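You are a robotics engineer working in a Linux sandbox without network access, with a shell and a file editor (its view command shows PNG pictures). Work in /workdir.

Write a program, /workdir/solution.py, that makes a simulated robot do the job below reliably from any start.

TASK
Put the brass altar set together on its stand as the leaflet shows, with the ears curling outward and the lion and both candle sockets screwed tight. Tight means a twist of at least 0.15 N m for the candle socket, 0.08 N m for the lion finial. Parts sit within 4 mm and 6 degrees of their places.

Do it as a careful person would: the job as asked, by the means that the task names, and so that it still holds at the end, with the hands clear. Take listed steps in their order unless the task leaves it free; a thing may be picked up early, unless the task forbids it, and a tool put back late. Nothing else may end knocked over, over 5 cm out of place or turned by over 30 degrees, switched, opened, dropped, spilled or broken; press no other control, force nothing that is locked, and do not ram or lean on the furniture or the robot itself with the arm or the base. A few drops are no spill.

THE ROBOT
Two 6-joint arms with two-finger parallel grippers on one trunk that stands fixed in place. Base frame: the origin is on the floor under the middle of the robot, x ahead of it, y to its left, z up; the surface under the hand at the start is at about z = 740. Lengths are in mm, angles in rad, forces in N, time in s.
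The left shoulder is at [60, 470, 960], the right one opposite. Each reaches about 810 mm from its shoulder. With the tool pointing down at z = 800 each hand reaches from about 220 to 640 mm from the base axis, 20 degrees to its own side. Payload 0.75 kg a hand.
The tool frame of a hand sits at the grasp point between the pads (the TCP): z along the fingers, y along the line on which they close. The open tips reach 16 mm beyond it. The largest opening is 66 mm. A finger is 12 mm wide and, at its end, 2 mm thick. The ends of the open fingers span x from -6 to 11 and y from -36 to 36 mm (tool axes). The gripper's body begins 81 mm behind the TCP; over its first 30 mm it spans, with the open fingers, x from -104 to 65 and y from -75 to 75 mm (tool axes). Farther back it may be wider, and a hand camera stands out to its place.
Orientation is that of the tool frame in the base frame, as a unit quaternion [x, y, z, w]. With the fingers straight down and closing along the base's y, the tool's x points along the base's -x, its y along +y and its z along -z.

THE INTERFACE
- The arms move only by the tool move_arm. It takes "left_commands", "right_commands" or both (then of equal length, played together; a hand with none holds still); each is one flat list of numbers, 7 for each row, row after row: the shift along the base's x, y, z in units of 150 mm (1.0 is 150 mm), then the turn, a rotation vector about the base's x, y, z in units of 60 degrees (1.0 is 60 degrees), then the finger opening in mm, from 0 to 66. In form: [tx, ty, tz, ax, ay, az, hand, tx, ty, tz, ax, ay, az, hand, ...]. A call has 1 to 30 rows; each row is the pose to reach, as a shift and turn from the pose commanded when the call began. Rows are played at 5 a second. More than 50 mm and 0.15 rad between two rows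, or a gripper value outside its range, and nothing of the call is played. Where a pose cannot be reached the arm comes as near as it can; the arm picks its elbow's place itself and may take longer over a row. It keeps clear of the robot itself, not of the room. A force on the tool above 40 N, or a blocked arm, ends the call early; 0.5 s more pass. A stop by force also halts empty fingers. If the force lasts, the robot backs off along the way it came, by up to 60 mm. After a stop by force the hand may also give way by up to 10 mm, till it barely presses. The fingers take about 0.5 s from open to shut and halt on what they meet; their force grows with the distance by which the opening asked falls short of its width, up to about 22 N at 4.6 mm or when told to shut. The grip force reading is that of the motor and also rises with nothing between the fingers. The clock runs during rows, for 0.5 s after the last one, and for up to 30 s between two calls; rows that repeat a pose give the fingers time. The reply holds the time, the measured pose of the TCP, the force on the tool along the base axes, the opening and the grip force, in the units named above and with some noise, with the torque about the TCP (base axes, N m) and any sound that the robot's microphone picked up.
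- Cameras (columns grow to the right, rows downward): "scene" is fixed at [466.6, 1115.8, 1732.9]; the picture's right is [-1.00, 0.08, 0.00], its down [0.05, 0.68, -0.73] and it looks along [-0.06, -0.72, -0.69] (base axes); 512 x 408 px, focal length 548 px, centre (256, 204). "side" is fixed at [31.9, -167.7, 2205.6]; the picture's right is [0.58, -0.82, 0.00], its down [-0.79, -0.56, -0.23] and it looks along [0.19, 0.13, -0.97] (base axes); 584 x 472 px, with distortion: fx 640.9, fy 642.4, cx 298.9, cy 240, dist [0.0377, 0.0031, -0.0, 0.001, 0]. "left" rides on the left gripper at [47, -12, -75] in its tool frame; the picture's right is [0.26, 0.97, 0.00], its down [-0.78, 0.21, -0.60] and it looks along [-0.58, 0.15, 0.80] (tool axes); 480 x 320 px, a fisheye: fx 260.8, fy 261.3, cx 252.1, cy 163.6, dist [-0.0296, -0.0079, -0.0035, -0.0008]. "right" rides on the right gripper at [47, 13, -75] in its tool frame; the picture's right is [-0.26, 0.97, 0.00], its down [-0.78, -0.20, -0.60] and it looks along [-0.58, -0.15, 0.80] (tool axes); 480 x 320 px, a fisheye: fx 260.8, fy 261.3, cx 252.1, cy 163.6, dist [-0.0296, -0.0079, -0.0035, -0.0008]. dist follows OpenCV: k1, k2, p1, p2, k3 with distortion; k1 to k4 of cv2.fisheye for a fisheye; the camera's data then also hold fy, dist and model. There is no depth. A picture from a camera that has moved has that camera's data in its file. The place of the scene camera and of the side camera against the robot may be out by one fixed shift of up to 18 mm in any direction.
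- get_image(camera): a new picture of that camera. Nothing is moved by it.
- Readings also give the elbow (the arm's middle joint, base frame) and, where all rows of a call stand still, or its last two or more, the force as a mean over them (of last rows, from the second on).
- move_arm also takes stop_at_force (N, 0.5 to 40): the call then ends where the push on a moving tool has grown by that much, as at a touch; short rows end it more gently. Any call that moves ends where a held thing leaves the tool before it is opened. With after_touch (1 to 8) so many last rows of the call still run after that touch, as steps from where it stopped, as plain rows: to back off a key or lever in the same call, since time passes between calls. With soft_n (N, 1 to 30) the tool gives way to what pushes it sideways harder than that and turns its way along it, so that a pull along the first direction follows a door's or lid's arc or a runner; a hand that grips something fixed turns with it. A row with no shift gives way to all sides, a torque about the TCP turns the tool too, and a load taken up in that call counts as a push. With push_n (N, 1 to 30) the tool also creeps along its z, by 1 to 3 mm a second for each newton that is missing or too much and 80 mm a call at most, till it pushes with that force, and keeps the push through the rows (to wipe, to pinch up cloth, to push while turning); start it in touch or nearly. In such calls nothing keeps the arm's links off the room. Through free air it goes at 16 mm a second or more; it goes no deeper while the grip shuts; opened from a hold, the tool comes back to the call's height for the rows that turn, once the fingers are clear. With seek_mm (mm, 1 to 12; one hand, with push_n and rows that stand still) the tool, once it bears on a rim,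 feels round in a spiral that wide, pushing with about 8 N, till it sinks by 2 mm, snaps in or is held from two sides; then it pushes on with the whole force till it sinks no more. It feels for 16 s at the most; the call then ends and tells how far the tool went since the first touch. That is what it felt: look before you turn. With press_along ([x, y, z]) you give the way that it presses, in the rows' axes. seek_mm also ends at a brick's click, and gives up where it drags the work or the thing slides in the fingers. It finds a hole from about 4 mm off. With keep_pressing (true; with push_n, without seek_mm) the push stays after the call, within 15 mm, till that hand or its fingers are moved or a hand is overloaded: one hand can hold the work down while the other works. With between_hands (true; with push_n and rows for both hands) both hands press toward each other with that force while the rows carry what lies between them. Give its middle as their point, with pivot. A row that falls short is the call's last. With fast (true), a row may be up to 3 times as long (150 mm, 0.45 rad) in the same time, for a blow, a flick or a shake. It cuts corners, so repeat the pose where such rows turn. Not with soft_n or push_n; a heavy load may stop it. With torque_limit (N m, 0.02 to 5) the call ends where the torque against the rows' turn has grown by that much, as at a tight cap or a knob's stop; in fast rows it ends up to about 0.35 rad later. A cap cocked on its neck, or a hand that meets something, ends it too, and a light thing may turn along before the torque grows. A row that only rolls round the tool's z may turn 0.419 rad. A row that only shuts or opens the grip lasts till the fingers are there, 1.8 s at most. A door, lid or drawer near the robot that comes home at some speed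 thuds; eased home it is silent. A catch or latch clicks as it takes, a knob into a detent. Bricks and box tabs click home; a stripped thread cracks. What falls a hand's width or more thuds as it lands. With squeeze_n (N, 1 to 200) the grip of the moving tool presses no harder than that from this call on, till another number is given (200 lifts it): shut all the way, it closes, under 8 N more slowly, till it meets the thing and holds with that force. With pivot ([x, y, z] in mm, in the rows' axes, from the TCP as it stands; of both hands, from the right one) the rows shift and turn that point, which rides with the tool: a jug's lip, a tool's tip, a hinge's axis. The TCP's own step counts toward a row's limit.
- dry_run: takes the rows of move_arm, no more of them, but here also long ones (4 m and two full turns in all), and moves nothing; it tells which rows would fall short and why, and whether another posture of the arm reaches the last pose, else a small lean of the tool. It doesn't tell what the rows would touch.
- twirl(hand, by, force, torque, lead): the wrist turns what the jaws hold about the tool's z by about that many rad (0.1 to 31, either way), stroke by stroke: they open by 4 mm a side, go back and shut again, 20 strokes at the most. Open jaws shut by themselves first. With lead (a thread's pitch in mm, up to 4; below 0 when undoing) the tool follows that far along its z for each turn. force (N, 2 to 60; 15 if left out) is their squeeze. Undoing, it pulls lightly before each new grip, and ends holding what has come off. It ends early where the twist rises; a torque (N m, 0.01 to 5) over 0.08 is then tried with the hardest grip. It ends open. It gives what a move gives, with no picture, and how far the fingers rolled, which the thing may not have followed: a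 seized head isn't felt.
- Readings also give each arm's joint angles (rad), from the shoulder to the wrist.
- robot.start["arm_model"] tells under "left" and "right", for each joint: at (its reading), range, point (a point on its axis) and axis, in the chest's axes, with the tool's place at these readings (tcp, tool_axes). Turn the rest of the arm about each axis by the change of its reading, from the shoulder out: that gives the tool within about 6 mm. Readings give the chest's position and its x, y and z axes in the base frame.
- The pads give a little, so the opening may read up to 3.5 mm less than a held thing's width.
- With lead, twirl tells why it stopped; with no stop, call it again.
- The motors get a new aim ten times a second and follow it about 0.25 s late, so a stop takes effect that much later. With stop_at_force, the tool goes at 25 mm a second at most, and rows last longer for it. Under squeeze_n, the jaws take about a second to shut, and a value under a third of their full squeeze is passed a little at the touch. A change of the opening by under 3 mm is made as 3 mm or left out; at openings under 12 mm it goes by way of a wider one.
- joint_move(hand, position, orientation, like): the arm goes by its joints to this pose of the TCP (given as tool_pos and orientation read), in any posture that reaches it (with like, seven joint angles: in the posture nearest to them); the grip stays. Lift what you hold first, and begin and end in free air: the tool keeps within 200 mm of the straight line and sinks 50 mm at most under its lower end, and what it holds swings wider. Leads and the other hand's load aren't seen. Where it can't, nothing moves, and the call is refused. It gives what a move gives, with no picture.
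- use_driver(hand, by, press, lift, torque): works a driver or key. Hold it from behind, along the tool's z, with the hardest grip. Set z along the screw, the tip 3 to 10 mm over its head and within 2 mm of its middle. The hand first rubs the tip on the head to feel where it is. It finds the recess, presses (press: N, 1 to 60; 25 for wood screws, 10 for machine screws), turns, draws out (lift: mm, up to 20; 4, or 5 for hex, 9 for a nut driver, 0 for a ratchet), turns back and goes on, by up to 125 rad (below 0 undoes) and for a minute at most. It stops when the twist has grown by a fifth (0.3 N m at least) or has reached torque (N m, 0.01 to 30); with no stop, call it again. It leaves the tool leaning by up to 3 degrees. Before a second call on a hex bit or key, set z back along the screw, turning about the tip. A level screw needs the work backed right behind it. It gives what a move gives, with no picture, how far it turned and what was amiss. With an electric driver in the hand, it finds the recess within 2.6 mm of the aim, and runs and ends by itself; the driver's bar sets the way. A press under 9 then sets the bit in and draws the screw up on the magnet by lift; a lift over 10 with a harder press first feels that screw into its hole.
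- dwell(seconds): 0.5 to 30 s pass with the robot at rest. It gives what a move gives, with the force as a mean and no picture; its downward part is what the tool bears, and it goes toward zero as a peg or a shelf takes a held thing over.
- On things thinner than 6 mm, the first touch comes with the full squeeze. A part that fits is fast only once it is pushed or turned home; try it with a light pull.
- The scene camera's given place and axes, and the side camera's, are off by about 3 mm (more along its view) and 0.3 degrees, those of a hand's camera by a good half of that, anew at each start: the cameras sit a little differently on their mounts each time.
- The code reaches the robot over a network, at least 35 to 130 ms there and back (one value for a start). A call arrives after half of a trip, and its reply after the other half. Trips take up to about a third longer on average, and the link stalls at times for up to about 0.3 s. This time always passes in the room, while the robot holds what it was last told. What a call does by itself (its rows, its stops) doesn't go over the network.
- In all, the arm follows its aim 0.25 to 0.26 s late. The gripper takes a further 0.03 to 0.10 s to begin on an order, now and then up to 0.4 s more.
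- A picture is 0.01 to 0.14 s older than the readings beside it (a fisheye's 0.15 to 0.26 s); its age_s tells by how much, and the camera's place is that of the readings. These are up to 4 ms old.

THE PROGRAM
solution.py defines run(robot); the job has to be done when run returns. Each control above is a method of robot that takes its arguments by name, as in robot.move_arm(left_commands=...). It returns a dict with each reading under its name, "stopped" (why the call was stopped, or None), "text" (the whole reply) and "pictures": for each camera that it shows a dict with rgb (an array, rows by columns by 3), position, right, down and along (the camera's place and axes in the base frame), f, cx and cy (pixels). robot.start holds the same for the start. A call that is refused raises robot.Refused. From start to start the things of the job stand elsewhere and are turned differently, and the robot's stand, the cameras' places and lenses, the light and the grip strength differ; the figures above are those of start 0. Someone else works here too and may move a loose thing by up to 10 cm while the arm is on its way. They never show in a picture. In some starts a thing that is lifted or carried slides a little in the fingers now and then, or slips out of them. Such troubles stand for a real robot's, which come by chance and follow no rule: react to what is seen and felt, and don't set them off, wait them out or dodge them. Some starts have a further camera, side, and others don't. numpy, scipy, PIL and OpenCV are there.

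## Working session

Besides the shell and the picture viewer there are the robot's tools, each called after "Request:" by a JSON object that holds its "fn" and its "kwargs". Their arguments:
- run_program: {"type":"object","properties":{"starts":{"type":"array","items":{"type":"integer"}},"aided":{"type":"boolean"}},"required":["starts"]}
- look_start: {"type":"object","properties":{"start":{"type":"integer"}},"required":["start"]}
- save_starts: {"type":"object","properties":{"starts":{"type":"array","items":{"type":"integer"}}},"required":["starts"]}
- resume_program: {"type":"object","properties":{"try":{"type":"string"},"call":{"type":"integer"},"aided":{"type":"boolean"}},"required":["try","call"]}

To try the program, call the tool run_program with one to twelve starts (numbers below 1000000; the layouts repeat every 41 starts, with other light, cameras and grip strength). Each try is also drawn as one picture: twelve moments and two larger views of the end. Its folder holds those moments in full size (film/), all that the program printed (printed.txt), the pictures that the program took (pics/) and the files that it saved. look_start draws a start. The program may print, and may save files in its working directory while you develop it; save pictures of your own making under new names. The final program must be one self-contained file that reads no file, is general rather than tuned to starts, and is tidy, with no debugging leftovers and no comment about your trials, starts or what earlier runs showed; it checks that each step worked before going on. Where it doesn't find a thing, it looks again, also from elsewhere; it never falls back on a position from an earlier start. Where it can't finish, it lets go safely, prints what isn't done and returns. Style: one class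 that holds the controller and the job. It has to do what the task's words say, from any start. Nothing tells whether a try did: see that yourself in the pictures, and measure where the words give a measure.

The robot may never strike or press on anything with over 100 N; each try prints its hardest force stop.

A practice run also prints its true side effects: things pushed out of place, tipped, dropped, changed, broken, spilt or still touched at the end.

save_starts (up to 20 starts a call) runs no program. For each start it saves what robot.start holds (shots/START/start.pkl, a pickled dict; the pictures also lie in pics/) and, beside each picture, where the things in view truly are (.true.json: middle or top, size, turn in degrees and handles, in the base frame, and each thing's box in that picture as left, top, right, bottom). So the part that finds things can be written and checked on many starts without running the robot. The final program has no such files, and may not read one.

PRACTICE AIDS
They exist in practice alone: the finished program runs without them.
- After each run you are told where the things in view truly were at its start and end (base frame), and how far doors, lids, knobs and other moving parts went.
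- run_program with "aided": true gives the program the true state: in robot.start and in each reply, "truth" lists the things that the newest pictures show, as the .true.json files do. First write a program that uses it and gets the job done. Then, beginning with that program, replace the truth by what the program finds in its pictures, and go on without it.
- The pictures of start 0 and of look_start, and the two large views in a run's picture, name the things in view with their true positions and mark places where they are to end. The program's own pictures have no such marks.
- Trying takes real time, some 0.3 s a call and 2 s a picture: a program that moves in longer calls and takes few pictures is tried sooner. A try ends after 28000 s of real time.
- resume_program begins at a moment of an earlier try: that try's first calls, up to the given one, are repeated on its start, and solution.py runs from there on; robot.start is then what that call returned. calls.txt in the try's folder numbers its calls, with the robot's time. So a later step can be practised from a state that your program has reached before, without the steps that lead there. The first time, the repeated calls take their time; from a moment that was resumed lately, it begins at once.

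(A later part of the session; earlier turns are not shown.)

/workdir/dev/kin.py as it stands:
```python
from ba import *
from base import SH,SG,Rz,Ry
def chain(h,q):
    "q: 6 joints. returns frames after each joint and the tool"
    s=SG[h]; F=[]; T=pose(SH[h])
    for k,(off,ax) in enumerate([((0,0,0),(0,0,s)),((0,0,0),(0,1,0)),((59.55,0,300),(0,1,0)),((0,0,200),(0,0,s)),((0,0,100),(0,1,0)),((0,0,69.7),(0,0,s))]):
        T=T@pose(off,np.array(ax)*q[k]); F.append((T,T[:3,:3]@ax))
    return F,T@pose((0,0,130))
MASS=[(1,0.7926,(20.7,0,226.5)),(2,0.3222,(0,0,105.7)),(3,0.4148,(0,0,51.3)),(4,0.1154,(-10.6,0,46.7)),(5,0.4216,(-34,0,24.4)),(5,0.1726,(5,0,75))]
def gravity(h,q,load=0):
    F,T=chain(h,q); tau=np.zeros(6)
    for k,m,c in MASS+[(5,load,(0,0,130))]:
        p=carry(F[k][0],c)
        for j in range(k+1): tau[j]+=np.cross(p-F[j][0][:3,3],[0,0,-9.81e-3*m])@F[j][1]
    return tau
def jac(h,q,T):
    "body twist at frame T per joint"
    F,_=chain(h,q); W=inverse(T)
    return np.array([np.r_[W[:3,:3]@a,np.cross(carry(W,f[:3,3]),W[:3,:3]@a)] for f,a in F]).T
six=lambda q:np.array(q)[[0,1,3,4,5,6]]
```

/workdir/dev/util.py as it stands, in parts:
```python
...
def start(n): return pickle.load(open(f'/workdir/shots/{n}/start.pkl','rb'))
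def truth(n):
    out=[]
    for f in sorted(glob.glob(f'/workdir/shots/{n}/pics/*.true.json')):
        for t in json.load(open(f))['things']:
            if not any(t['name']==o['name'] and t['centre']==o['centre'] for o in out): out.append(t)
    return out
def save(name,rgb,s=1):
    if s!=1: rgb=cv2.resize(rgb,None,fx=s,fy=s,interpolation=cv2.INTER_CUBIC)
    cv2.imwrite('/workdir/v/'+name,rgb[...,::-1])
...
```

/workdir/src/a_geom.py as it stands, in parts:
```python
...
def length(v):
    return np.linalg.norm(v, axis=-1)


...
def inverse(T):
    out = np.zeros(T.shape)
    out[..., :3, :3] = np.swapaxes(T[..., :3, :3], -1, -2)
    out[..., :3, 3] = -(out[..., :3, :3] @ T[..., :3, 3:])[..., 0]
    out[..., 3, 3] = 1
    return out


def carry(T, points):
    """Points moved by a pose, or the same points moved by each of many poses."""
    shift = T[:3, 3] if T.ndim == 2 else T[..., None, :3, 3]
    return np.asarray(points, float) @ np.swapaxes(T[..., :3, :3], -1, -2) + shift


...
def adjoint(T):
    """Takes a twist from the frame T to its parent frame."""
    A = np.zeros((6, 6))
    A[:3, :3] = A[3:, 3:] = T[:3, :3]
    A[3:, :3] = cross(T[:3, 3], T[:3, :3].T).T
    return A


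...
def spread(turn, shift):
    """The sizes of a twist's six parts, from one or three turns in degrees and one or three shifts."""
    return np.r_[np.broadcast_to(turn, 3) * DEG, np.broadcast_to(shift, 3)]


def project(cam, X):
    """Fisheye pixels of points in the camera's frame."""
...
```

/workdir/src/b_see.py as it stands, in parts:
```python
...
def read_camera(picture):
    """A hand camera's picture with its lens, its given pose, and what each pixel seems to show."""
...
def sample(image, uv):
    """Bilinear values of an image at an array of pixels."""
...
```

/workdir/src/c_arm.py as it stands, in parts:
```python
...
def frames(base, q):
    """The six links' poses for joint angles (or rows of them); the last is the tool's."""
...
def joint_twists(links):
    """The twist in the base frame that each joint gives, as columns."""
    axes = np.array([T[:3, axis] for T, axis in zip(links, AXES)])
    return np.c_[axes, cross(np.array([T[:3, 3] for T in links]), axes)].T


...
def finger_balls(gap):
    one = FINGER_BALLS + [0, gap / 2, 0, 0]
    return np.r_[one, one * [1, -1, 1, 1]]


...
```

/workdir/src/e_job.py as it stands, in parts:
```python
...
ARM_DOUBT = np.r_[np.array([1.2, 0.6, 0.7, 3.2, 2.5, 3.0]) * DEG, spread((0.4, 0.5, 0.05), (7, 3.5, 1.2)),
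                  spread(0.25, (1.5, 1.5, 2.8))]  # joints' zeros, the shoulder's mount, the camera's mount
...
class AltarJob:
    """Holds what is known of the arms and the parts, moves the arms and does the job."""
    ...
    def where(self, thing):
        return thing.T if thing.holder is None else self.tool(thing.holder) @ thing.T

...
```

```bash
cd /workdir; cat src/e_job.py
```

```text
from b_see import *
from d_parts import *

# ---------------------------------------------------------------- the controller and the job

ARM_DOUBT = np.r_[np.array([1.2, 0.6, 0.7, 3.2, 2.5, 3.0]) * DEG, spread((0.4, 0.5, 0.05), (7, 3.5, 1.2)),
                  spread(0.25, (1.5, 1.5, 2.8))]  # joints' zeros, the shoulder's mount, the camera's mount
COUNTS = {"stand": 1, "rack": 1, "burner": 1, "ear": 2, "lid": 1, "lion": 1, "foot": 2, "baluster": 2, "catcher": 2,
          "sleeve": 2, "socket": 2, "candle": 2}
CELL = 4.0
GRID = np.stack(np.meshgrid(np.arange(100, 1000, CELL), np.arange(-700, 850, CELL), indexing="ij"), -1)


class AltarJob:
    """Holds what is known of the arms and the parts, moves the arms and does the job."""

    def __init__(self, robot):
        self.robot = robot
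        self.rng = np.random.default_rng(1)
        self.arms = [Rec(hand=hand, span=np.arange(18) + 18 * i, error=np.zeros(18), held=None, opening=66.0,
                         trim=np.zeros(12), trim_cov=np.diag(np.full(12, 0.1 * DEG) ** 2))
                     for i, hand in enumerate(HANDS)]
        kinds = [kind for kind, count in COUNTS.items() for _ in range(count)]
        self.things = [Rec(kind=kind, form=KINDS[kind], span=np.arange(6) + 36 + 6 * i, T=np.eye(4), holder=None,
                           lost=True, seat=None, fit=None) for i, kind in enumerate(kinds)]
        self.cov = np.diag(np.r_[ARM_DOUBT, ARM_DOUBT, np.ones(6 * len(kinds))] ** 2)
        self.clutter, self.bare = [], None
        self.note(robot.start)
        for arm in self.arms:
            arm.aim = frames(SHOULDER[arm.hand], arm.q)[-1]
            arm.mount = inverse(arm.aim) @ read_camera(robot.start["pictures"][arm.hand]).given

    def all_of(self, kind):
        return [thing for thing in self.things if thing.kind == kind]

    # ------------------------------------------------------------ readings and motion

    def note(self, reply):
        """Keeps the readings of a reply. The tool's place refines the rounded joint angles."""
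        for arm in self.arms:
            q = np.array(reply[arm.hand + "_joint angles"])[JOINTS] * SENSE[arm.hand]
            links = frames(SHOULDER[arm.hand], q)
            J = (adjoint(pose(-links[-1][:3, 3])) @ joint_twists(links))[3:]
            miss = np.array(reply[arm.hand + "_tool_pos"]) - links[-1][:3, 3]
            arm.q = q + J.T @ np.linalg.solve(J @ J.T + 1e5 * np.eye(3), miss)
            arm.gap, arm.squeeze = reply[arm.hand + "_finger_gap"], reply[arm.hand + "_grip_force"]
            arm.force = np.array(reply.get(arm.hand + "_mean force", reply[arm.hand + "_ft_force"]))
            arm.torque = np.array(reply[arm.hand + "_torque"])
        return reply

    def links(self, arm, q=None, error=None):
        """Where the links truly are at these readings."""
        error = arm.error if error is None else error
        return frames(SHOULDER[arm.hand] @ nudge(error[6:12]), (arm.q if q is None else q) + error[:6])

    def tool(self, arm, q=None):
        return self.links(arm, q)[-1]

    def joints(self, arm, T, flip=None):
        """The readings at which the tool truly has these poses."""
        flip = np.sign(arm.q[4] + arm.error[4]) if flip is None else flip
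        return joints_for(inverse(SHOULDER[arm.hand] @ nudge(arm.error[6:12])) @ T, flip) - arm.error[:6]

    def where(self, thing):
        return thing.T if thing.holder is None else self.tool(thing.holder) @ thing.T

    def give(self, arm, q):
        """How far the joints sag at these angles, and how far they trail their aim when they slide."""
        torques = weight_torques(q, arm.held.form.kg if arm.held else 0.0)
        return SAG * torques + arm.trim[:6], np.maximum(friction_band(torques) + arm.trim[6:], 0.03 * DEG)

    def aimed(self, arm):
        """The joint angles that the motors aim at."""
        options = [joints_for(inverse(SHOULDER[arm.hand]) @ arm.aim, flip) for flip in (1, -1)]
        q = min(options, key=lambda option: abs(option - arm.q).sum())
        swing = q[3] - arm.q[3] if abs(arm.q[4]) < 8 * DEG else 0.0
        return q + np.array([0, 0, 0, -1, 0, 1]) * swing

    def send(self, arm, aims, opening=None, **options):
        """Plays tool poses, as the robot reckons them, row by row. Returns why it stopped, if it did."""
        arm.opening = arm.opening if opening is None else float(np.clip(opening, 0, 66))
        for first in range(0, len(aims), 30):
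            chunk = aims[first:first + 30]
            rows = np.c_[(chunk[:, :3, 3] - arm.aim[:3, 3]) / 150,
                         twist_of(chunk @ inverse(arm.aim))[:, :3] / (60 * DEG), np.full(len(chunk), arm.opening)]
            reply = self.note(self.robot.move_arm(**{arm.hand + "_commands": rows.ravel().tolist()}, **options))
            arm.aim = chunk[-1]
            if reply["stopped"]:
                self.forget_aim(arm)
                return reply["stopped"]
        return None

    def forget_aim(self, arm):
        """After a call that moved the aim by itself, takes it to be where the arm would rest as it stands."""
        arm.aim = frames(SHOULDER[arm.hand], arm.q - self.give(arm, arm.q)[0])[-1]
        arm.trim_cov[:6, :6] += np.eye(6) * (0.5 * DEG) ** 2

    def play(self, arm, path, opening=None, learn=True, rest=1, **options):
        """Takes the joints through rows of angles, aiming past them by their sag and friction."""
        path = np.r_[arm.q[None], path]
        sag, band = self.give(arm, path)
        sides = [np.clip((self.aimed(arm) - arm.q + sag[0]) / band[0], -1, 1)]
        for step in np.diff(path, axis=0):
            sides.append(np.clip(sides[-1] + step / (0.07 * DEG), -1, 1))
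        aims = frames(SHOULDER[arm.hand], (path - sag + np.array(sides) * band)[1:])[-1]
        lead = twist_of(inverse(arm.aim) @ aims[0])
        extra = int(max(length(lead[:3]) / 0.14, length(lead[3:]) / 45))
        aims = np.r_[between(arm.aim, aims[0], np.arange(1, extra + 1) / (extra + 1)), aims, aims[[-1] * rest]]
        stopped = self.send(arm, aims, opening, **options)
        travel = abs(path[-1] - path[max(0, len(path) - 4)])
        arm.trim_cov[:6, :6] += np.diag(np.minimum(0.004 * abs(path[-1] - path[0]) + 0.01 * DEG, 0.15 * DEG) ** 2)
        if learn and not stopped and abs(arm.q - path[-1]).max() < 5 * DEG:
            links = self.links(arm)
            spill = np.linalg.pinv(adjoint(inverse(links[-1])) @ joint_twists(links)) * spread(0.13, 0.45)
            loose = np.where((abs(sides[-1]) > 0.99) & (travel > 0.25 * DEG), 0.04 * DEG, 0.6 * band[-1])
            H = np.c_[np.eye(6), -np.diag(sides[-1])]
            gain = arm.trim_cov @ H.T @ np.linalg.inv(H @ arm.trim_cov @ H.T + spill @ spill.T + np.diag(loose ** 2))
            arm.trim += gain @ (arm.q - path[-1])
            arm.trim_cov -= gain @ H @ arm.trim_cov
        return stopped

    def paced(self, arm, way, speed):
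        """Rows along a dense way of joint angles, at a speed in mm a row, eased at both ends."""
        poses = self.tool(arm, way)
        moves = twist_of(inverse(poses[:-1]) @ poses[1:])
        effort = np.max([length(moves[:, 3:]), 310 * length(moves[:, :3]), 200 * abs(np.diff(way, axis=0)).max(1)], 0)
        marks = np.r_[0, np.cumsum(effort + 1e-6)]
        count = 1
        while True:
            ramp = np.minimum(np.minimum(0.4 * np.arange(1, count + 1), 0.2 * np.arange(count, 0, -1) ** 1.5), 1)
            if ramp.sum() * speed >= marks[-1]:
                spots = np.cumsum(ramp) / ramp.sum() * marks[-1]
                return np.stack([np.interp(spots, marks, column) for column in way.T], -1)
            count += 1

    def line(self, arm, goal, speed=20.0, **options):
        """Takes the tool straight to a true pose."""
        way = np.unwrap(self.joints(arm, between(self.tool(arm), goal, np.linspace(0, 1, 25))), axis=0)
        return self.play(arm, self.paced(arm, np.clip(way, LOWER, UPPER), speed), **options)

    def swing(self, arm, stops, speed=36.0, **options):
        """Takes the joints straight from each set of angles to the next."""
        stops = np.array([arm.q, *stops])
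        marks = np.linspace(0, len(stops) - 1, 60 * len(stops))
        way = np.stack([np.interp(marks, np.arange(len(stops)), column) for column in stops.T], -1)
        stopped = self.play(arm, self.paced(arm, way, speed), **options)
        if not stopped and abs(arm.q - stops[-1]).max() > 25 * DEG:
            self.repose(arm, stops[-1])
        return stopped

    def repose(self, arm, q):
        """Goes to these joint angles where rows have left the wrist in another posture."""
        T, like = frames(SHOULDER[arm.hand], q)[-1], np.zeros(7)
        like[JOINTS] = q * SENSE[arm.hand]
        try:
            self.note(self.robot.joint_move(hand=arm.hand, position=T[:3, 3].tolist(), like=like.tolist(),
                                            orientation=Rotation.from_matrix(T[:3, :3]).as_quat().tolist()))
        except self.robot.Refused:
            return
        arm.aim = T
        self.play(arm, q[None], learn=False, rest=2)

    def fingers(self, arm, opening, rows=3, **options):
        return self.send(arm, arm.aim[None].repeat(rows, 0), opening, **options)

    # ------------------------------------------------------------ the filter

    def picture(self, arm):
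        cam = read_camera(self.robot.get_image(camera=arm.hand)["pictures"][arm.hand])
        links = frames(SHOULDER[arm.hand], arm.q)
        J = adjoint(inverse(links[-1])) @ joint_twists(links) / spread(0.03, 0.1)[:, None]
        miss = twist_of(inverse(links[-1]) @ cam.given @ inverse(arm.mount)) / spread(0.03, 0.1)
        cam.q = arm.q + np.linalg.solve(J.T @ J + np.eye(6) / (0.05 * DEG) ** 2, J.T @ miss)
        cam.arm, cam.gap = arm, arm.gap
        return self.pose_camera(cam)

    def pose_camera(self, cam, without=None):
        """Gives a picture its camera's true pose, and the bodies that may hide something in it."""
        tool = self.tool(cam.arm, cam.q)
        cam.T = tool @ cam.arm.mount @ nudge(cam.arm.error[12:])
        back = inverse(cam.T)
        cam.bodies = [(finger, back @ tool @ at(y=side * cam.gap / 2)) for finger, side in zip(FINGERS, (1, -1))]
        cam.bodies += [(t.form.mesh, back @ self.where(t)) for t in self.things if not t.lost and t is not without]
        return cam

    def put(self, thing, T, doubt, holder=None, frame=None):
        """Sets a thing's pose, in the base frame or in a tool's, and the doubt of it in a frame."""
        frame = pose(carry(T, thing.form.mesh.middle * UP)) if frame is None else frame
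        A = adjoint(inverse(T) @ frame) * doubt
        self.cov[thing.span], self.cov[:, thing.span] = 0, 0
        self.cov[np.ix_(thing.span, thing.span)] = A @ A.T + 1e-12 * np.eye(6)
        thing.T, thing.holder, thing.lost = T, holder, False

    def loosen(self, thing, doubt, frame=None):
        """Allows that a thing has moved a little."""
        A = adjoint(inverse(thing.T) @ (pose(thing.T[:3, 3]) if frame is None else frame)) * doubt
        self.cov[np.ix_(thing.span, thing.span)] += A @ A.T

    def in_view(self, cam, things, y):
        """The fingers and things in the camera's frame after the change y of the filter's state, the picture's
        joint noise and each body's own misfit; and how their twists follow y."""
        size, arm = len(self.cov), cam.arm
        error = arm.error + y[arm.span]
        links = self.links(arm, cam.q + y[size:size + 6], error)
        eye = links[-1] @ arm.mount @ nudge(error[12:])
        tool_moves, eye_moves = np.zeros((6, len(y))), np.zeros((6, len(y)))
        tool_moves[:, arm.span[:6]] = tool_moves[:, size:size + 6] = joint_twists(links)
        tool_moves[:, arm.span[6:12]] = adjoint(SHOULDER[arm.hand])
        eye_moves[:, arm.span[12:]] = adjoint(eye)
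        entries = [(finger, links[-1] @ at(y=side * cam.gap / 2), True, None) for finger, side in zip(FINGERS, (1, -1))]
        for thing in things:
            frame = links[-1] if thing.holder is arm else self.tool(thing.holder) if thing.holder else np.eye(4)
            entries.append((thing.form.mesh, frame @ thing.T @ nudge(y[thing.span]), thing.holder is arm, thing.span))
        bodies, blocks = [], []
        for index, (shape, T, rides, span) in enumerate(entries):
            own = size + 6 + 6 * index + np.arange(6)
            block = -adjoint(inverse(T)) @ (eye_moves if rides else eye_moves + tool_moves)
            block[:, own] = np.eye(6)
            if span is not None:
                block[:, span] = np.eye(6)
            bodies.append((shape, inverse(eye) @ T @ nudge(y[own])))
            blocks.append(block)
        return bodies, np.concatenate(blocks)

    @staticmethod
    def misfit(cam, shape, T, floor):
        """The covariance of the twist by which a body's outline may seem to be off in one picture."""
        sight = shape.middle - inverse(T)[:3, 3]
        pixel = length(sight) / cam.f[0]
        shift = floor + 0.2 * pixel
        A = adjoint(pose(shape.middle)) * np.r_[np.full(3, shift / shape.radius), np.full(3, shift)]
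        depth = np.r_[0, 0, 0, sight * 0.25 * pixel / shape.radius]
        return A @ A.T + np.outer(depth, depth)

    def absorb(self, cam, turn=(0, 0, 0), with_fingers=False):
        """Corrects the arm's errors and the things' poses by the edges in a picture."""
        self.pose_camera(cam)
        things = [thing for thing in self.things if not thing.lost]
        size, count = len(self.cov), len(things) + 2
        self.cov[cam.arm.span, cam.arm.span] += (0.006 * ARM_DOUBT) ** 2
        prior = block_diag(self.cov, np.eye(6) * (0.035 * DEG) ** 2,
                           *[self.misfit(cam, *body, 0.08 if i > 1 else 0.8) for i, body in enumerate(cam.bodies)])
        y = np.zeros(len(prior))
        y[cam.arm.span[12:15]] = turn
        for thing in things:
            thing.fit = None
        for reach, shrink in ((12, (1, 0.7, 0.5)), (7, (0.4, 0.25, 0.15)), (4, (0.1, 0, 0))):
            bodies, A = self.in_view(cam, things, y)
            e = visible_edges(cam, bodies, range(0 if with_fingers else 2, count))
            if e is None:
                return
            find_edges(cam, e, reach)
            J = np.zeros((len(e.x), count, 6))
            J[np.arange(len(e.x)), e.body] = np.c_[cross(e.x, e.normal), e.normal] / e.size[:, None]
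            J, spread_of = J.reshape(len(e.x), -1), prior @ A.T
            S, start = A @ spread_of, A @ y
            wide = np.minimum(np.sqrt(((J @ S) * J).sum(1)) * 1.5, 6.0)
            for share in shrink:
                sigma = np.hypot(share * wide, 0.9)
                offsets, trust = match(e, J @ (A @ y - start), sigma)
                weighted = J.T * trust / sigma ** 2
                solver = np.linalg.inv(np.eye(len(S)) + weighted @ J @ S)
                y = spread_of @ (solver @ (weighted @ (offsets + J @ start)))
        self.cov -= spread_of[:size] @ solver @ weighted @ J @ spread_of[:size].T
        self.cov = (self.cov + self.cov.T) / 2
        for arm in self.arms:
            arm.error = arm.error + y[arm.span]
        for index, thing in enumerate(things, 2):
            thing.T = thing.T @ nudge(y[thing.span])
            mine = some(e, (e.body == index) & e.marked)
            if len(mine.x) >= 12:
                gain, seen = contrast(cam, mine, bodies[index][1], 1.7 * np.median(mine.size))
                thing.fit = gain / seen if seen >= max(12, len(mine.x) / 2) else None
        self.pose_camera(cam)

    # ------------------------------------------------------------ finding things

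    def table_map(self, cams, stuffs, height):
        """For each cell at a height over the table: in how many pictures it shows the stuffs, and is in view."""
        points = np.concatenate([GRID, np.full(GRID.shape[:2] + (1,), TABLE_Z + height)], -1)
        shown, seen = np.zeros(GRID.shape[:2]), np.zeros(GRID.shape[:2])
        for cam in cams:
            X = carry(inverse(cam.T), points)
            uv = project(cam, X)
            free = open_at(cam, uv) & (length(X) < 2.6 * (cam.T[2, 3] - TABLE_Z))
            like = sum(stuff_at(cam, stuff, uv) for stuff in stuffs) * free
            if TEAL not in stuffs:
                asked = like > 0.2
                wide = [(shape, T @ about(pose(shape.middle), np.diag([1.08, 1.08, 1.08, 1])))
                        for shape, T in cam.bodies[:0]] + cam.bodies[2:]
                free[asked] = np.isinf(first_hit(wide, unit(X[asked]))[0])
            shown, seen = shown + like * free, seen + free
        return shown, seen

    def blobs(self, cams, stuffs, height):
        """Middle and area of each patch of some stuffs that no known thing accounts for."""
        shown, seen = self.table_map(cams, stuffs, height)
        mask = ndimage.binary_opening(shown > 0.62 * seen + 0.1, np.ones((2, 2)))
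        labels, count = ndimage.label(mask)
        found = [GRID[labels == k] for k in range(1, count + 1)]
        return [Rec(middle=cells.mean(0), area=len(cells) * CELL ** 2, cells=cells) for cells in found if len(cells) > 6]

    def best_views(self, cams, point, count):
        """The pictures that show a point from nearest."""
        def rank(cam):
            X = carry(inverse(cam.T), point + 22 * np.r_[np.eye(3), -np.eye(3)[:2]])
            return length(X).mean() / (open_at(cam, project(cam, X)).mean() ** 3 + 1e-3)

        return [cam for cam in sorted(cams, key=rank)[:count] if rank(cam) < 2500]

    def recognise(self, cams, form, middle, reach=14.0):
        """The best pose of a kind of part at rest near a spot, and its score."""
        tries = []
        for rest in form.rests:
            upright = lean_of(rest) < 0.1
            steps = 1 if upright and form.turns > 2 else 10 // (form.turns if upright else 1)
            for step in range(steps):
                frame = at(*middle, TABLE_Z, step * 36 * DEG)
                wide = spread((0, 0, 22 * (steps > 1)), (reach, reach, 0))
                tries.append(best_pose(cams[:3], form.mesh, frame @ rest, frame, wide, self.rng, 2, 120) + (wide,))
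        refined = [best_pose(cams, form.mesh, T, pose(carry(T, form.mesh.middle)), 0.4 * wide, self.rng, 3, 100)
                   for T, _, wide in sorted(tries, key=lambda entry: -entry[1])[:2]]
        return max(refined, key=lambda entry: entry[1])

    def search(self, cams):
        """Looks in these pictures for the things that are lost."""
        for stuffs, height in (((PINE,), 20), ((BRASS,), 7), ((RED,), 6)):
            wanted = [t for t in self.things if t.lost and np.bincount(t.form.mesh.stuff).argmax() in stuffs]
            if not wanted:
                continue
            offers = []
            for blob in self.blobs([self.pose_camera(cam) for cam in cams], stuffs, height):
                views = self.best_views(cams, np.r_[blob.middle, TABLE_Z + 15], 5)
                for kind in {thing.kind for thing in wanted}:
                    size = np.ptp(KINDS[kind].mesh.V, axis=0)
                    if views and 0.15 < blob.area / (size[0] * size[1]) < 6:
                        offers.append((*self.recognise(views, KINDS[kind], blob.middle), kind, blob))
            taken = []
            for T, score, kind, blob in sorted(offers, key=lambda offer: -offer[1]):
                thing = next((t for t in wanted if t.lost and t.kind == kind), None)
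                if thing and score > 0.5 and not any(blob is other for other in taken):
                    taken.append(blob)
                    self.set_down(thing, T, 3.0)
                    thing.score = score
                    if kind == "rack":
                        self.fill_rack(cams, thing)

    def set_down(self, thing, T, doubt):
        """Notes that a thing rests at a pose, to within so many mm sideways."""
        upright = lean_of(T) < 0.1
        yaw = 0.01 if upright and thing.form.turns > 2 else min(2 * doubt / thing.form.mesh.radius / DEG, 8)
        tilt = 0.15 if upright else 4
        self.put(thing, T, spread((tilt, tilt, yaw), (doubt, doubt, 0.15 if upright else 1.0)), frame=pose(T[:3, 3]))

    def fill_rack(self, cams, rack):
        """Finds which way round the rack stands and what stands in its slots."""
        views = self.best_views([self.pose_camera(cam) for cam in cams], carry(rack.T, (0, 0, 50)), 5)
        options = []
        for R in (rack.T, rack.T @ at(yaw=np.pi)):
            found = []
            for kind, x in RACK_SLOTS:
                slot = R @ at(x, 0, RACK_FLOOR)
                found.append(max((best_pose(views, KINDS[kind].mesh, slot @ at(yaw=yaw), slot, spread(1, (3, 3, 0)),
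                                            self.rng, 2, 60) + (slot @ at(yaw=yaw), kind) for yaw in (0, np.pi)),
                                 key=lambda entry: entry[1]))
            options.append((sum(entry[1] for entry in found), R, found))
        _, R, found = max(options, key=lambda option: option[0])
        self.set_down(rack, R, 3.0)
        for _, score, slot, kind in found:
            thing = next((t for t in self.all_of(kind) if t.lost), None)
            if thing and score > 0.3:
                self.put(thing, slot, spread((2, 2, 3 if kind == "ear" else 0.01), (2, 2, 0.2)), frame=slot)
                thing.score = score

    def find_stand(self, cams):
        """Finds the stand in pictures whose cameras are not yet known well, and from it the arms' errors."""
        stand = self.all_of("stand")[0]
        shown, seen = self.table_map(cams, (WOOD, RED), STAND_TOP)
        share = (shown / (seen + 1)).astype(np.float32)
        best = (0, None)
        for yaw in np.arange(0, 180, 5) * DEG:
            spots = abs(np.stack(np.mgrid[-50:51, -50:51], -1) * CELL @ at(yaw=yaw)[:2, :2])
            votes = cv2.filter2D(share, -1, (spots < (190, 58)).all(-1).astype(np.float32), borderType=0)
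            if votes.max() > best[0]:
                best = (votes.max(), at(*GRID[np.unravel_index(votes.argmax(), votes.shape)], TABLE_Z, yaw))
        if best[1] is None:
            return False
        self.set_down(stand, best[1], 25.0)
        good = 0
        for cam in sorted(cams, key=lambda cam: -self.share_in_view(cam, stand)):
            if self.share_in_view(cam, stand) > 0.35:
                self.pose_camera(cam, stand)
                doubt = np.sqrt(np.diag(self.cov)[cam.arm.span[3:6]].sum()) / DEG
                T, score = best_pose([cam], stand.form.mesh, stand.T, cam.T, spread(min(3 * doubt + 2, 13), 0),
                                     self.rng, 5, 900)
                if score > 0.35:
                    self.absorb(cam, twist_of(inverse(cam.T) @ stand.T @ inverse(T) @ cam.T)[:3], True)
                    good += (stand.fit or 0) > 0.5
        return good >= 4

    def share_in_view(self, cam, thing):
        points = carry(inverse(self.pose_camera(cam).T) @ thing.T, thing.form.balls[:, :3])
        return open_at(cam, project(cam, points)).mean()

    def reabsorb(self, cams):
        """Fits everything to these pictures anew, starting from what is known."""
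        self.cov[:36], self.cov[:, :36] = 0, 0
        self.cov[:36, :36] = np.diag(np.tile(0.4 * ARM_DOUBT, 2) ** 2)
        for thing in self.things:
            if not thing.lost:
                self.loosen(thing, spread((0, 0, 1 if thing.form.turns <= 2 else 0), (2, 2, 0)))
        for cam in cams:
            self.absorb(cam, with_fingers=True)
```

```bash
cd /workdir; cat dev/util.py; cat dev/cv.py; cat solution.py; ls runs/009_start3 runs/009_start3/* | head -30; ls v | tail -50
```

```text
import pickle, json, glob, os, numpy as np, cv2
def start(n): return pickle.load(open(f'/workdir/shots/{n}/start.pkl','rb'))
def truth(n):
    out=[]
    for f in sorted(glob.glob(f'/workdir/shots/{n}/pics/*.true.json')):
        for t in json.load(open(f))['things']:
            if not any(t['name']==o['name'] and t['centre']==o['centre'] for o in out): out.append(t)
    return out
def save(name,rgb,s=1):
    if s!=1: rgb=cv2.resize(rgb,None,fx=s,fy=s,interpolation=cv2.INTER_CUBIC)
    cv2.imwrite('/workdir/v/'+name,rgb[...,::-1])
def runlog(tag):
    d=sorted(glob.glob(f'/workdir/runs/{tag}*'))[-1]; return pickle.load(open(d+'/log.pkl','rb'))
def pics(L):
    out=[]; last=L[0]
    for r in L[1:]:
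        if 'left_tool_pos' in r: last=r
        for c,p in r.get('pictures',{}).items(): out.append((c,p,last,r))
    return out
def grid(ims,n):
    ims=list(ims)
    while len(ims)%n: ims.append(ims[0]*0)
    return np.vstack([np.hstack(ims[i:i+n]) for i in range(0,len(ims),n)])
from an3 import *
P=pickle.load(open('calp.pkl','rb'))
def calviews(run):
    V=views(run)
    for c in V:
        c.q6=six(c.q); c.tau=gravity(c.hand,c.q6); c.dir=np.zeros(6); c.fix=inverse(chain(c.hand,c.q6)[1])@c.given@inverse(c.mount)
        c.T=model(c.hand,c,P[run,c.hand]); c.mp=P[run,c.hand]
    return V
def rectify(cam,target,up,half,n=300):
    "virtual pinhole view centred on target, half mm wide"
    z=unit(np.array(target,float)-cam.T[:3,3]); x=unit(np.cross(z,up)); y=np.cross(z,x)
    g=np.linspace(-half,half,n); X=np.array(target)+g[None,:,None]*x+g[:,None,None]*y
    uv=project(cam,carry(inverse(cam.T),X)).astype(np.float32)
    return cv2.remap(cam.rgb,uv,None,cv2.INTER_CUBIC)
def plane(cam,T,xs,zs):
    X=carry(T,np.stack(np.broadcast_arrays(xs[None],0,zs[:,None]),-1))
    return cv2.remap(cam.rgb,project(cam,carry(inverse(cam.T),X)).astype(np.float32),None,cv2.INTER_CUBIC)
def seeing(V,p,maxd=260):
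    out=[]
    for c in V:
        X=carry(inverse(c.T),p); uv=project(c,X)
        if X[2]>0 and 50<uv[0]<430 and 40<uv[1]<280 and np.linalg.norm(X)<maxd: out.append((np.linalg.norm(X),c))
    return [c for d,c in sorted(out,key=lambda x:x[0])]
RUNS={'007_start0':0,'009_start3':3,'009_start5':5,'009_start8':8,'009_start12':12}
import sys; sys.path.insert(0,'/workdir/dev')
from base import *
from kin import chain, six
from a_geom import *
def run(robot):
    e=Ex(robot); rng=np.random.default_rng(1); rec=[]
    H=('left','right')
    def play(Q0,rows,tag):
        k={}
        for h in H:
            T0=chain(h,Q0[h])[1]; out=[]
            for d in rows:
                T=chain(h,Q0[h]+d)[1]
                out+=[*((T[:3,3]-T0[:3,3])/150),*(Rotation.from_matrix(T[:3,:3]@T0[:3,:3].T).as_rotvec()/(60*DEG)),66]
            k[h+'_commands']=[float(x) for x in out]
        r=e.call('move_arm',**k)
        for h in H: Q0[h]=Q0[h]+rows[-1]
        rec.append((tag,np.array(rows),{h:Q0[h].copy() for h in H},r))
    for P,pitch in (((330,330,1000),0),((520,200,1020),45)):
        Q={}
        for h in H:
            p=np.array(P,float)*[1,1 if h=='left' else -1,1]; R=ori(radial(h,p),pitch); jm(e,h,p,R); Q[h]=six(ik(h,p,R))
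        for amp,n in ((2,1),(2,2),(2,5),(3,12),(2.6,4)):
            base=np.zeros(6)
            for i in range(12):
                s=(1 if i%2 else -1); tgt=s*(amp/2+rng.uniform(-.15,.15,6))*DEG*np.array([1,1,-1,1,1,1])*np.array([.7,1,1,.8,.8,.8])
                d=tgt-base; base=tgt
                play(Q,[d*(j+1)/n for j in range(n)]+[d],('step',amp,n))
            play(Q,[-base],('home',))
        for i in range(8):
            d=rng.uniform(-.5,.5,6)*DEG*(1 if i%2 else -1); A=np.array([.7,1.3,1.1,.6,.6,.7])*DEG*np.array([1,1,-1,1,1,1])
            rows=[d+A*(1-j/7)*(-1)**j for j in range(7) for _ in (0,1)]+[d,d]
            play(Q,rows,('dither',))
        for s in (1,-1,1,-1):
            for i in range(14):
                d=s*np.array([.08,.14,-.12,.08,.08,.08])*DEG
                play(Q,[d],('creep',s,i))
    pickle.dump(rec,open('rec.pkl','wb'))
runs/009_start3/calls.txt
runs/009_start3/film.png
runs/009_start3/log.pkl
runs/009_start3/printed.txt
runs/009_start3/solution.py

runs/009_start3:
calls.txt
film
film.png
log.pkl
pics
printed.txt
solution.py

runs/009_start3/film:
00_0s.png
01_25s.png
02_42s.png
03_66s.png
04_90s.png
05_108s.png
06_135s.png
07_160s.png
08_202s.png
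09_250s.png
10_294s.png
11_355s.png

runs/009_start3/pics:
a.png
b.png
side0.png
side1.png
side2.png
side3.png
```

View /workdir/start0/pics/000_scene.png

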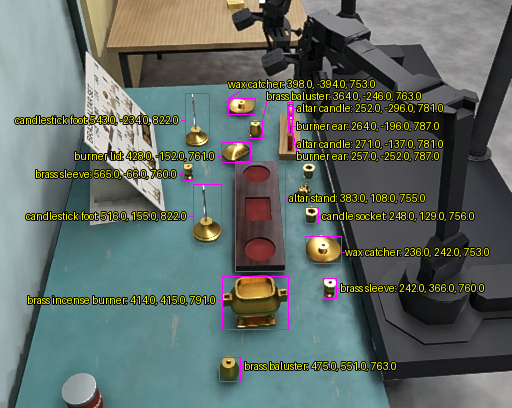

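View /workdir/start0/pics/000_left.png

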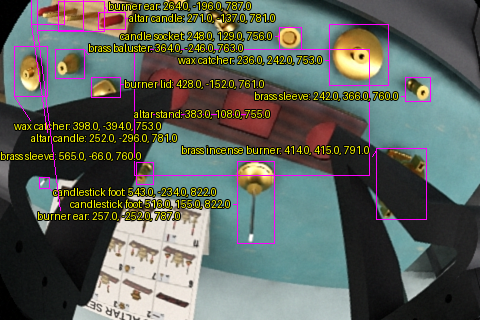

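```bash
cd /workdir; head -20 runs/009_start3/calls.txt; cat dev/base.py | head -40; mkdir -p old/dev; cat > dev/design.py <<'EOF'
import sys; sys.path[:0]=['/workdir/src','/workdir/dev']
from e_job import *
from util import *
s=start(0)
class R: start=s
job=AltarJob(R)
arm=job.arms[1]
cam0=read_camera(s['pictures']['right'])
print(frames(SHOULDER['right'],REST)[-1].round(2), [f[:3,3].round() for f in frames(SHOULDER['right'],REST)])
rng=np.random.default_rng(0)
N=60000
q=rng.uniform([-20,-50,50,-40,50,-50],[65,35,135,40,120,50],(N,6))//5*5*DEG
L=frames(SHOULDER['right'],q); T=L[-1]
balls=np.r_[GRIPPER_BALLS,finger_balls(66)]
P=carry(T,balls[:,:3]); low=P[...,2]-balls[:,3]
ok=(low>np.where(P[...,0]+balls[:,3]>560,1025,955)).all(1)&(T[:,2,3]<1120)&(T[:,1,3]<60)&(T[:,0,3]>230)
q,T=q[ok],T[ok]; print(len(q))
q,T=q[:4000],T[:4000]
g=np.stack(np.meshgrid(np.arange(200,801,30),np.arange(-620,300,30),[750],indexing='ij'),-1).reshape(-1,3)
C=T@arm.mount
X=carry(inverse(C),g); uv=project(cam0,X)
mask=cv2.erode(((cam0.valid==255)&(cam0.stuff[DARK]<128)).astype(np.uint8),np.ones((15,15)))
save('mask.png',np.dstack([mask*255]*3))
seen=sample(mask*255,uv)==255
val=seen*np.clip(400/length(X),0,1.15)**2*(length(X)<2.4*(C[:,2,3,None]-740))
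print('single',np.sort(val.mean(1))[-5:])
def info(i):
    links=frames(SHOULDER['right'],q[i]); J=np.c_[joint_twists(links),adjoint(SHOULDER['right']),adjoint(C[i])]*ARM_DOUBT
    J=adjoint(inverse(C[i]))@J/spread(0.1,1)[:,None]
    return J.T@J
I=np.array([info(i) for i in range(len(q))])
stand=(abs(g[:,0]-470)<100)&(abs(g[:,1]-120)<200)
standm=(abs(g[:,0]-470)<100)&(abs(g[:,1]+120)<200)
def score(tot,inf,sel):
    return -np.exp(-tot/0.9).mean(-1)*10+0.02*np.linalg.slogdet(np.eye(18)+inf)[1]
sv=np.minimum(seen[:,stand].mean(1),0.7)+np.minimum(seen[:,standm].mean(1),0.7)
K=8; sel=list(rng.integers(len(q),size=K))
for it in range(6):
    for k in range(K):
        o=[s for j,s in enumerate(sel) if j!=k]
        sc=score(val[o].sum(0)+val,I[o].sum(0)+I,sel)+0.12*sv
        sc[o]=-99
        sel[k]=sc.argmax()
    print(sc.max())
sel.sort(key=lambda i:q[i,0])
for i in sel: print((q[i]/DEG).round().astype(int).tolist(),T[i,:3,3].round(),C[i,:3,2].round(2),seen[i,stand].mean().round(2),seen[i,standm].mean().round(2))
print(seen[sel].sum(0).reshape(21,-1)[::2])
EOF
cd dev; python design.py
```

```text
1 1.9 s joint_move
2 3.7 s joint_move
3 3.8 s get_image
4 4.7 s move_arm
5 6.5 s joint_move
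6 8.3 s move_arm
7 9.5 s move_arm
8 9.6 s get_image
9 11.2 s move_arm
10 13.4 s joint_move
11 15.0 s move_arm
12 16.2 s move_arm
13 16.3 s get_image
14 17.7 s move_arm
15 19.1 s joint_move
16 20.7 s move_arm
17 21.9 s move_arm
18 22.0 s get_image
19 24.6 s joint_move
20 25.8 s move_arm
import numpy as np, pickle, time, os, sys
from scipy.spatial.transform import Rotation as Rot
np.set_printoptions(precision=2, suppress=True, linewidth=200)
DOWN=np.diag([-1.,1.,-1.])
def ori(yaw=0,pitch=0):
    "yaw deg about z; pitch deg: fingers lean forward (camera side lower)"
    return Rot.from_euler('z',yaw,degrees=True).as_matrix()@Rot.from_euler('y',-pitch,degrees=True).as_matrix()@DOWN
class Ex:
    def __init__(s,robot):
        s.r=robot; s.last=robot.start; s.log=[robot.start]; s.grip={'left':66,'right':66}
    def pose(s,h):
        return np.array(s.last[h+'_tool_pos']),Rot.from_quat(s.last[h+'_orientation']).as_matrix()
    def call(s,name,**k):
        t=time.time(); r=getattr(s.r,name)(**k); r['wall']=time.time()-t; r['call']=(name,k)
        if 'left_tool_pos' in r: s.last=r
        s.log.append(r); return r
    def rel(s,h,d,w=(0,0,0),g=None,step=40,hold=0,**k):
        d=np.array(d,float); w=np.array(w,float)
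        if g is not None: s.grip[h]=g
        n=int(max(1,np.ceil(np.linalg.norm(d)/step),np.ceil(np.linalg.norm(w)/0.13)))
        rows=[]
        for i in list(range(1,n+1))+[n]*hold:
            rows+=[*(d*i/n/150),*(w*i/n/np.radians(60)),s.grip[h]]
        return s.call('move_arm',**{h+'_commands':[float(x) for x in rows]},**k)
    def go(s,h,p,R=None,**k):
        p0,R0=s.pose(h)
        w=np.zeros(3) if R is None else Rot.from_matrix(R@R0.T).as_rotvec()
        return s.rel(h,np.array(p)-p0,w,**k)
    def pic(s,c):
        r=s.call('get_image',camera=c); return r
    def dump(s,n='log.pkl'): pickle.dump(s.log,open(n,'wb'))
SH={'left':np.array([60,470,960.]),'right':np.array([60,-470,960.])}
SG={'left':-1,'right':1}
CAMP={'left':np.array([47,-12.5,-75.]),'right':np.array([47,12.5,-75.])}
LO=np.array([-3.054,-1.815,0,0.2,-3.054,-1.8326,-3.054]); HI=np.array([3.054,1.2217,0,3.1067,3.054,2.199,3.054])
def Rz(a): c,s=np.cos(a),np.sin(a); return np.array([[c,-s,0],[s,c,0],[0,0,1.]])
def Ry(a): c,s=np.cos(a),np.sin(a); return np.array([[c,0,s],[0,1,0],[-s,0,c]])
def ik(h,p,R):
    w=p-199.7*R[:,2]-SH[h]; az=np.arctan2(w[1],w[0]); d=np.linalg.norm(w); a=np.hypot(59.55,300); b=300; off=np.arctan2(59.55,300)
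    c=(d*d-a*a-b*b)/(2*a*b)
[[-9.70000e-01  1.70000e-01  1.70000e-01  1.91460e+02]
 [ 1.70000e-01  9.80000e-01 -3.00000e-02 -4.93180e+02]
 [-1.70000e-01  0.00000e+00 -9.80000e-01  1.11093e+03]
 [ 0.00000e+00  0.00000e+00  0.00000e+00  1.00000e+00]] [array([  60., -470.,  960.]), array([  60., -470.,  960.]), array([-120., -438., 1205.]), array([  65., -471., 1273.]), array([ 157., -487., 1308.]), array([ 191., -493., 1111.])]
11800
single [0.38949804 0.39138518 0.39594038 0.39642119 0.39917396]
0.6277338123581497
0.634598024134003
0.6470193254259775
0.6470193254259775
0.6470193254259775
0.6470193254259775
[-20, 30, 65, 15, 110, -20] [ 468. -567.  989.] [ 0.29  0.21 -0.93] 0.67 0.89
[-15, -5, 110, 25, 90, 0] [ 349. -460. 1012.] [ 0.39  0.1  -0.92] 0.6 0.66
[5, -25, 115, 15, 105, -35] [ 230. -405. 1071.] [ 0.29  0.46 -0.84] 0.87 0.77
[35, -5, 105, -25, 75, -40] [ 393. -337. 1031.] [ 0.51  0.31 -0.8 ] 0.71 0.79
[45, 25, 60, 35, 85, 35] [ 341.  -28. 1072.] [ 0.33  0.42 -0.85] 0.82 0.36
[50, -20, 115, -10, 60, 15] [ 300. -231. 1058.] [ 0.81  0.38 -0.45] 0.56 0.79
[50, 20, 70, -15, 95, -50] [ 383. -165. 1029.] [ 0.18  0.39 -0.9 ] 0.83 0.84
[60, 30, 55, 5, 100, 30] [ 287.  -43. 1018.] [ 0.47  0.13 -0.87] 0.7 0.65
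[[1 2 2 2 2 2 2 1 1 2 2 1 2 3 3 3 3 1 1 1 1 1 1 2 2 2 4 4 4 3 3]
 [2 2 2 2 2 2 2 2 3 3 3 3 4 3 4 4 3 4 3 2 2 2 3 3 4 4 4 4 3 3 3]
 [2 2 2 2 2 2 2 2 4 4 4 4 4 2 3 3 3 3 4 4 4 5 5 3 3 3 3 3 3 3 3]
 [2 2 2 2 3 4 3 4 3 3 4 5 6 6 5 6 6 6 6 4 4 5 6 6 6 6 5 5 4 3 3]
 [1 1 1 3 2 2 3 4 4 3 5 5 6 6 7 5 5 5 6 7 7 7 8 7 6 7 7 6 4 3 2]
 [2 3 3 1 2 3 4 4 4 4 5 4 5 4 4 5 5 5 6 6 8 8 7 6 6 6 6 6 5 5 3]
 [2 2 2 3 3 3 3 4 3 4 4 4 4 4 5 4 4 5 5 7 7 7 6 6 5 6 6 6 5 5 5]
 [3 3 3 3 5 6 5 5 5 3 3 4 4 4 4 4 4 3 3 4 6 5 6 5 6 5 5 5 5 5 5]
 [4 3 5 5 5 5 4 4 4 4 4 4 4 4 4 4 4 3 5 4 5 5 6 6 6 6 6 6 5 4 4]
 [2 4 4 4 4 4 4 4 4 5 3 2 4 3 4 4 4 4 5 4 5 5 5 5 5 6 5 5 6 5 4]
 [2 3 3 4 4 4 4 4 4 5 5 3 2 2 2 3 4 4 5 6 5 4 5 5 5 5 5 5 5 4 4]]
```

```bash
cd /workdir/dev; python - <<'EOF'
import re
s=open('design.py').read()
s=s.replace("return -np.exp(-tot/0.9).mean(-1)*10","return -(np.exp(-tot/1.3)@W)*14")
s=s.replace("def score(","""pts=np.array([t['centre'][:2] for n in range(41) for t in truth(n)])
pts=np.r_[pts[pts[:,1]<60],pts[pts[:,1]>-20]*[1,-1]]
W=np.exp(-0.5*(length(g[:,None,:2]-pts)/35)**2).sum(1); W=np.sqrt(W/W.max())+0.05; W/=W.sum()
def score(""")
s=s.replace("K=8","K=9").replace("[-20,-50,50,-40,50,-50],[65,35,135,40,120,50]","[-30,-50,50,-45,50,-70],[75,35,135,45,120,70]").replace("(T[:,0,3]>230)","(T[:,0,3]>190)").replace("4000","7000").replace("0.12*sv","0.07*sv")
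open('design.py','w').write(s)
EOF
python design.py | tail -22
```

```text
0.5449522281101241
0.5449522281101241
[-30, 10, 100, 40, 115, -15] [ 348. -502. 1041.] [ 0.26  0.58 -0.77] 0.44 0.85
[-5, 20, 70, 5, 115, -65] [ 434. -487. 1041.] [ 0.05  0.53 -0.85] 0.9 0.86
[-5, -5, 110, 20, 85, -10] [ 356. -428. 1001.] [ 0.47  0.17 -0.87] 0.81 0.59
[5, -25, 125, -10, 70, -60] [ 320. -480. 1011.] [ 0.51  0.35 -0.78] 0.81 0.86
[10, 25, 65, 0, 100, -65] [ 499. -393. 1010.] [ 0.16  0.49 -0.86] 0.77 0.68
[45, -10, 115, 15, 70, 35] [ 249. -213.  995.] [ 0.5   0.1  -0.86] 0.17 0.58
[45, 20, 80, 30, 70, 55] [342. -55. 998.] [ 0.32  0.12 -0.94] 0.61 0.66
[50, -35, 130, -40, 75, -55] [ 293. -386. 1062.] [ 0.47  0.36 -0.8 ] 0.73 0.82
[60, 25, 70, 5, 85, 45] [285. -46. 982.] [ 0.53  0.03 -0.85] 0.44 0.57
[[0 2 1 2 2 3 4 3 4 3 4 5 5 5 4 5 4 4 4 4 2 2 2 2 2 2 1 1 2 2 2]
 [2 2 4 3 3 5 6 5 5 5 6 5 5 5 6 5 5 5 5 4 5 4 4 3 4 3 3 3 3 3 3]
 [1 2 2 3 4 4 5 4 4 6 5 6 7 6 5 5 5 5 6 5 5 6 6 4 5 5 5 5 5 3 3]
 [1 2 4 4 3 3 3 3 7 7 7 7 7 6 6 5 5 7 8 7 6 6 6 5 5 3 2 2 3 3 3]
 [2 2 2 3 4 5 5 6 6 7 7 7 7 6 6 8 7 8 8 9 8 8 8 8 7 5 5 5 5 6 6]
 [2 3 4 5 6 6 6 4 5 6 7 7 6 5 5 5 6 6 6 6 8 7 7 7 6 6 5 5 6 5 5]
 [2 2 2 4 6 5 5 5 5 6 6 6 5 6 4 5 5 7 6 5 6 6 6 6 5 5 6 5 4 3 3]
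 [1 2 4 4 3 3 3 3 5 4 6 7 6 6 5 7 7 7 7 8 7 7 7 6 5 5 5 5 3 3 4]
 [3 3 4 3 3 4 5 6 6 5 5 6 6 5 6 6 7 6 7 7 6 6 6 5 4 4 4 3 3 2 2]
 [3 3 3 3 3 3 4 4 3 4 5 5 6 5 6 7 6 7 7 6 6 6 6 6 3 3 3 2 1 1 1]
 [1 1 1 2 3 3 4 4 2 3 3 3 4 7 6 6 5 5 5 5 5 5 5 5 4 3 1 1 1 1 1]]
```

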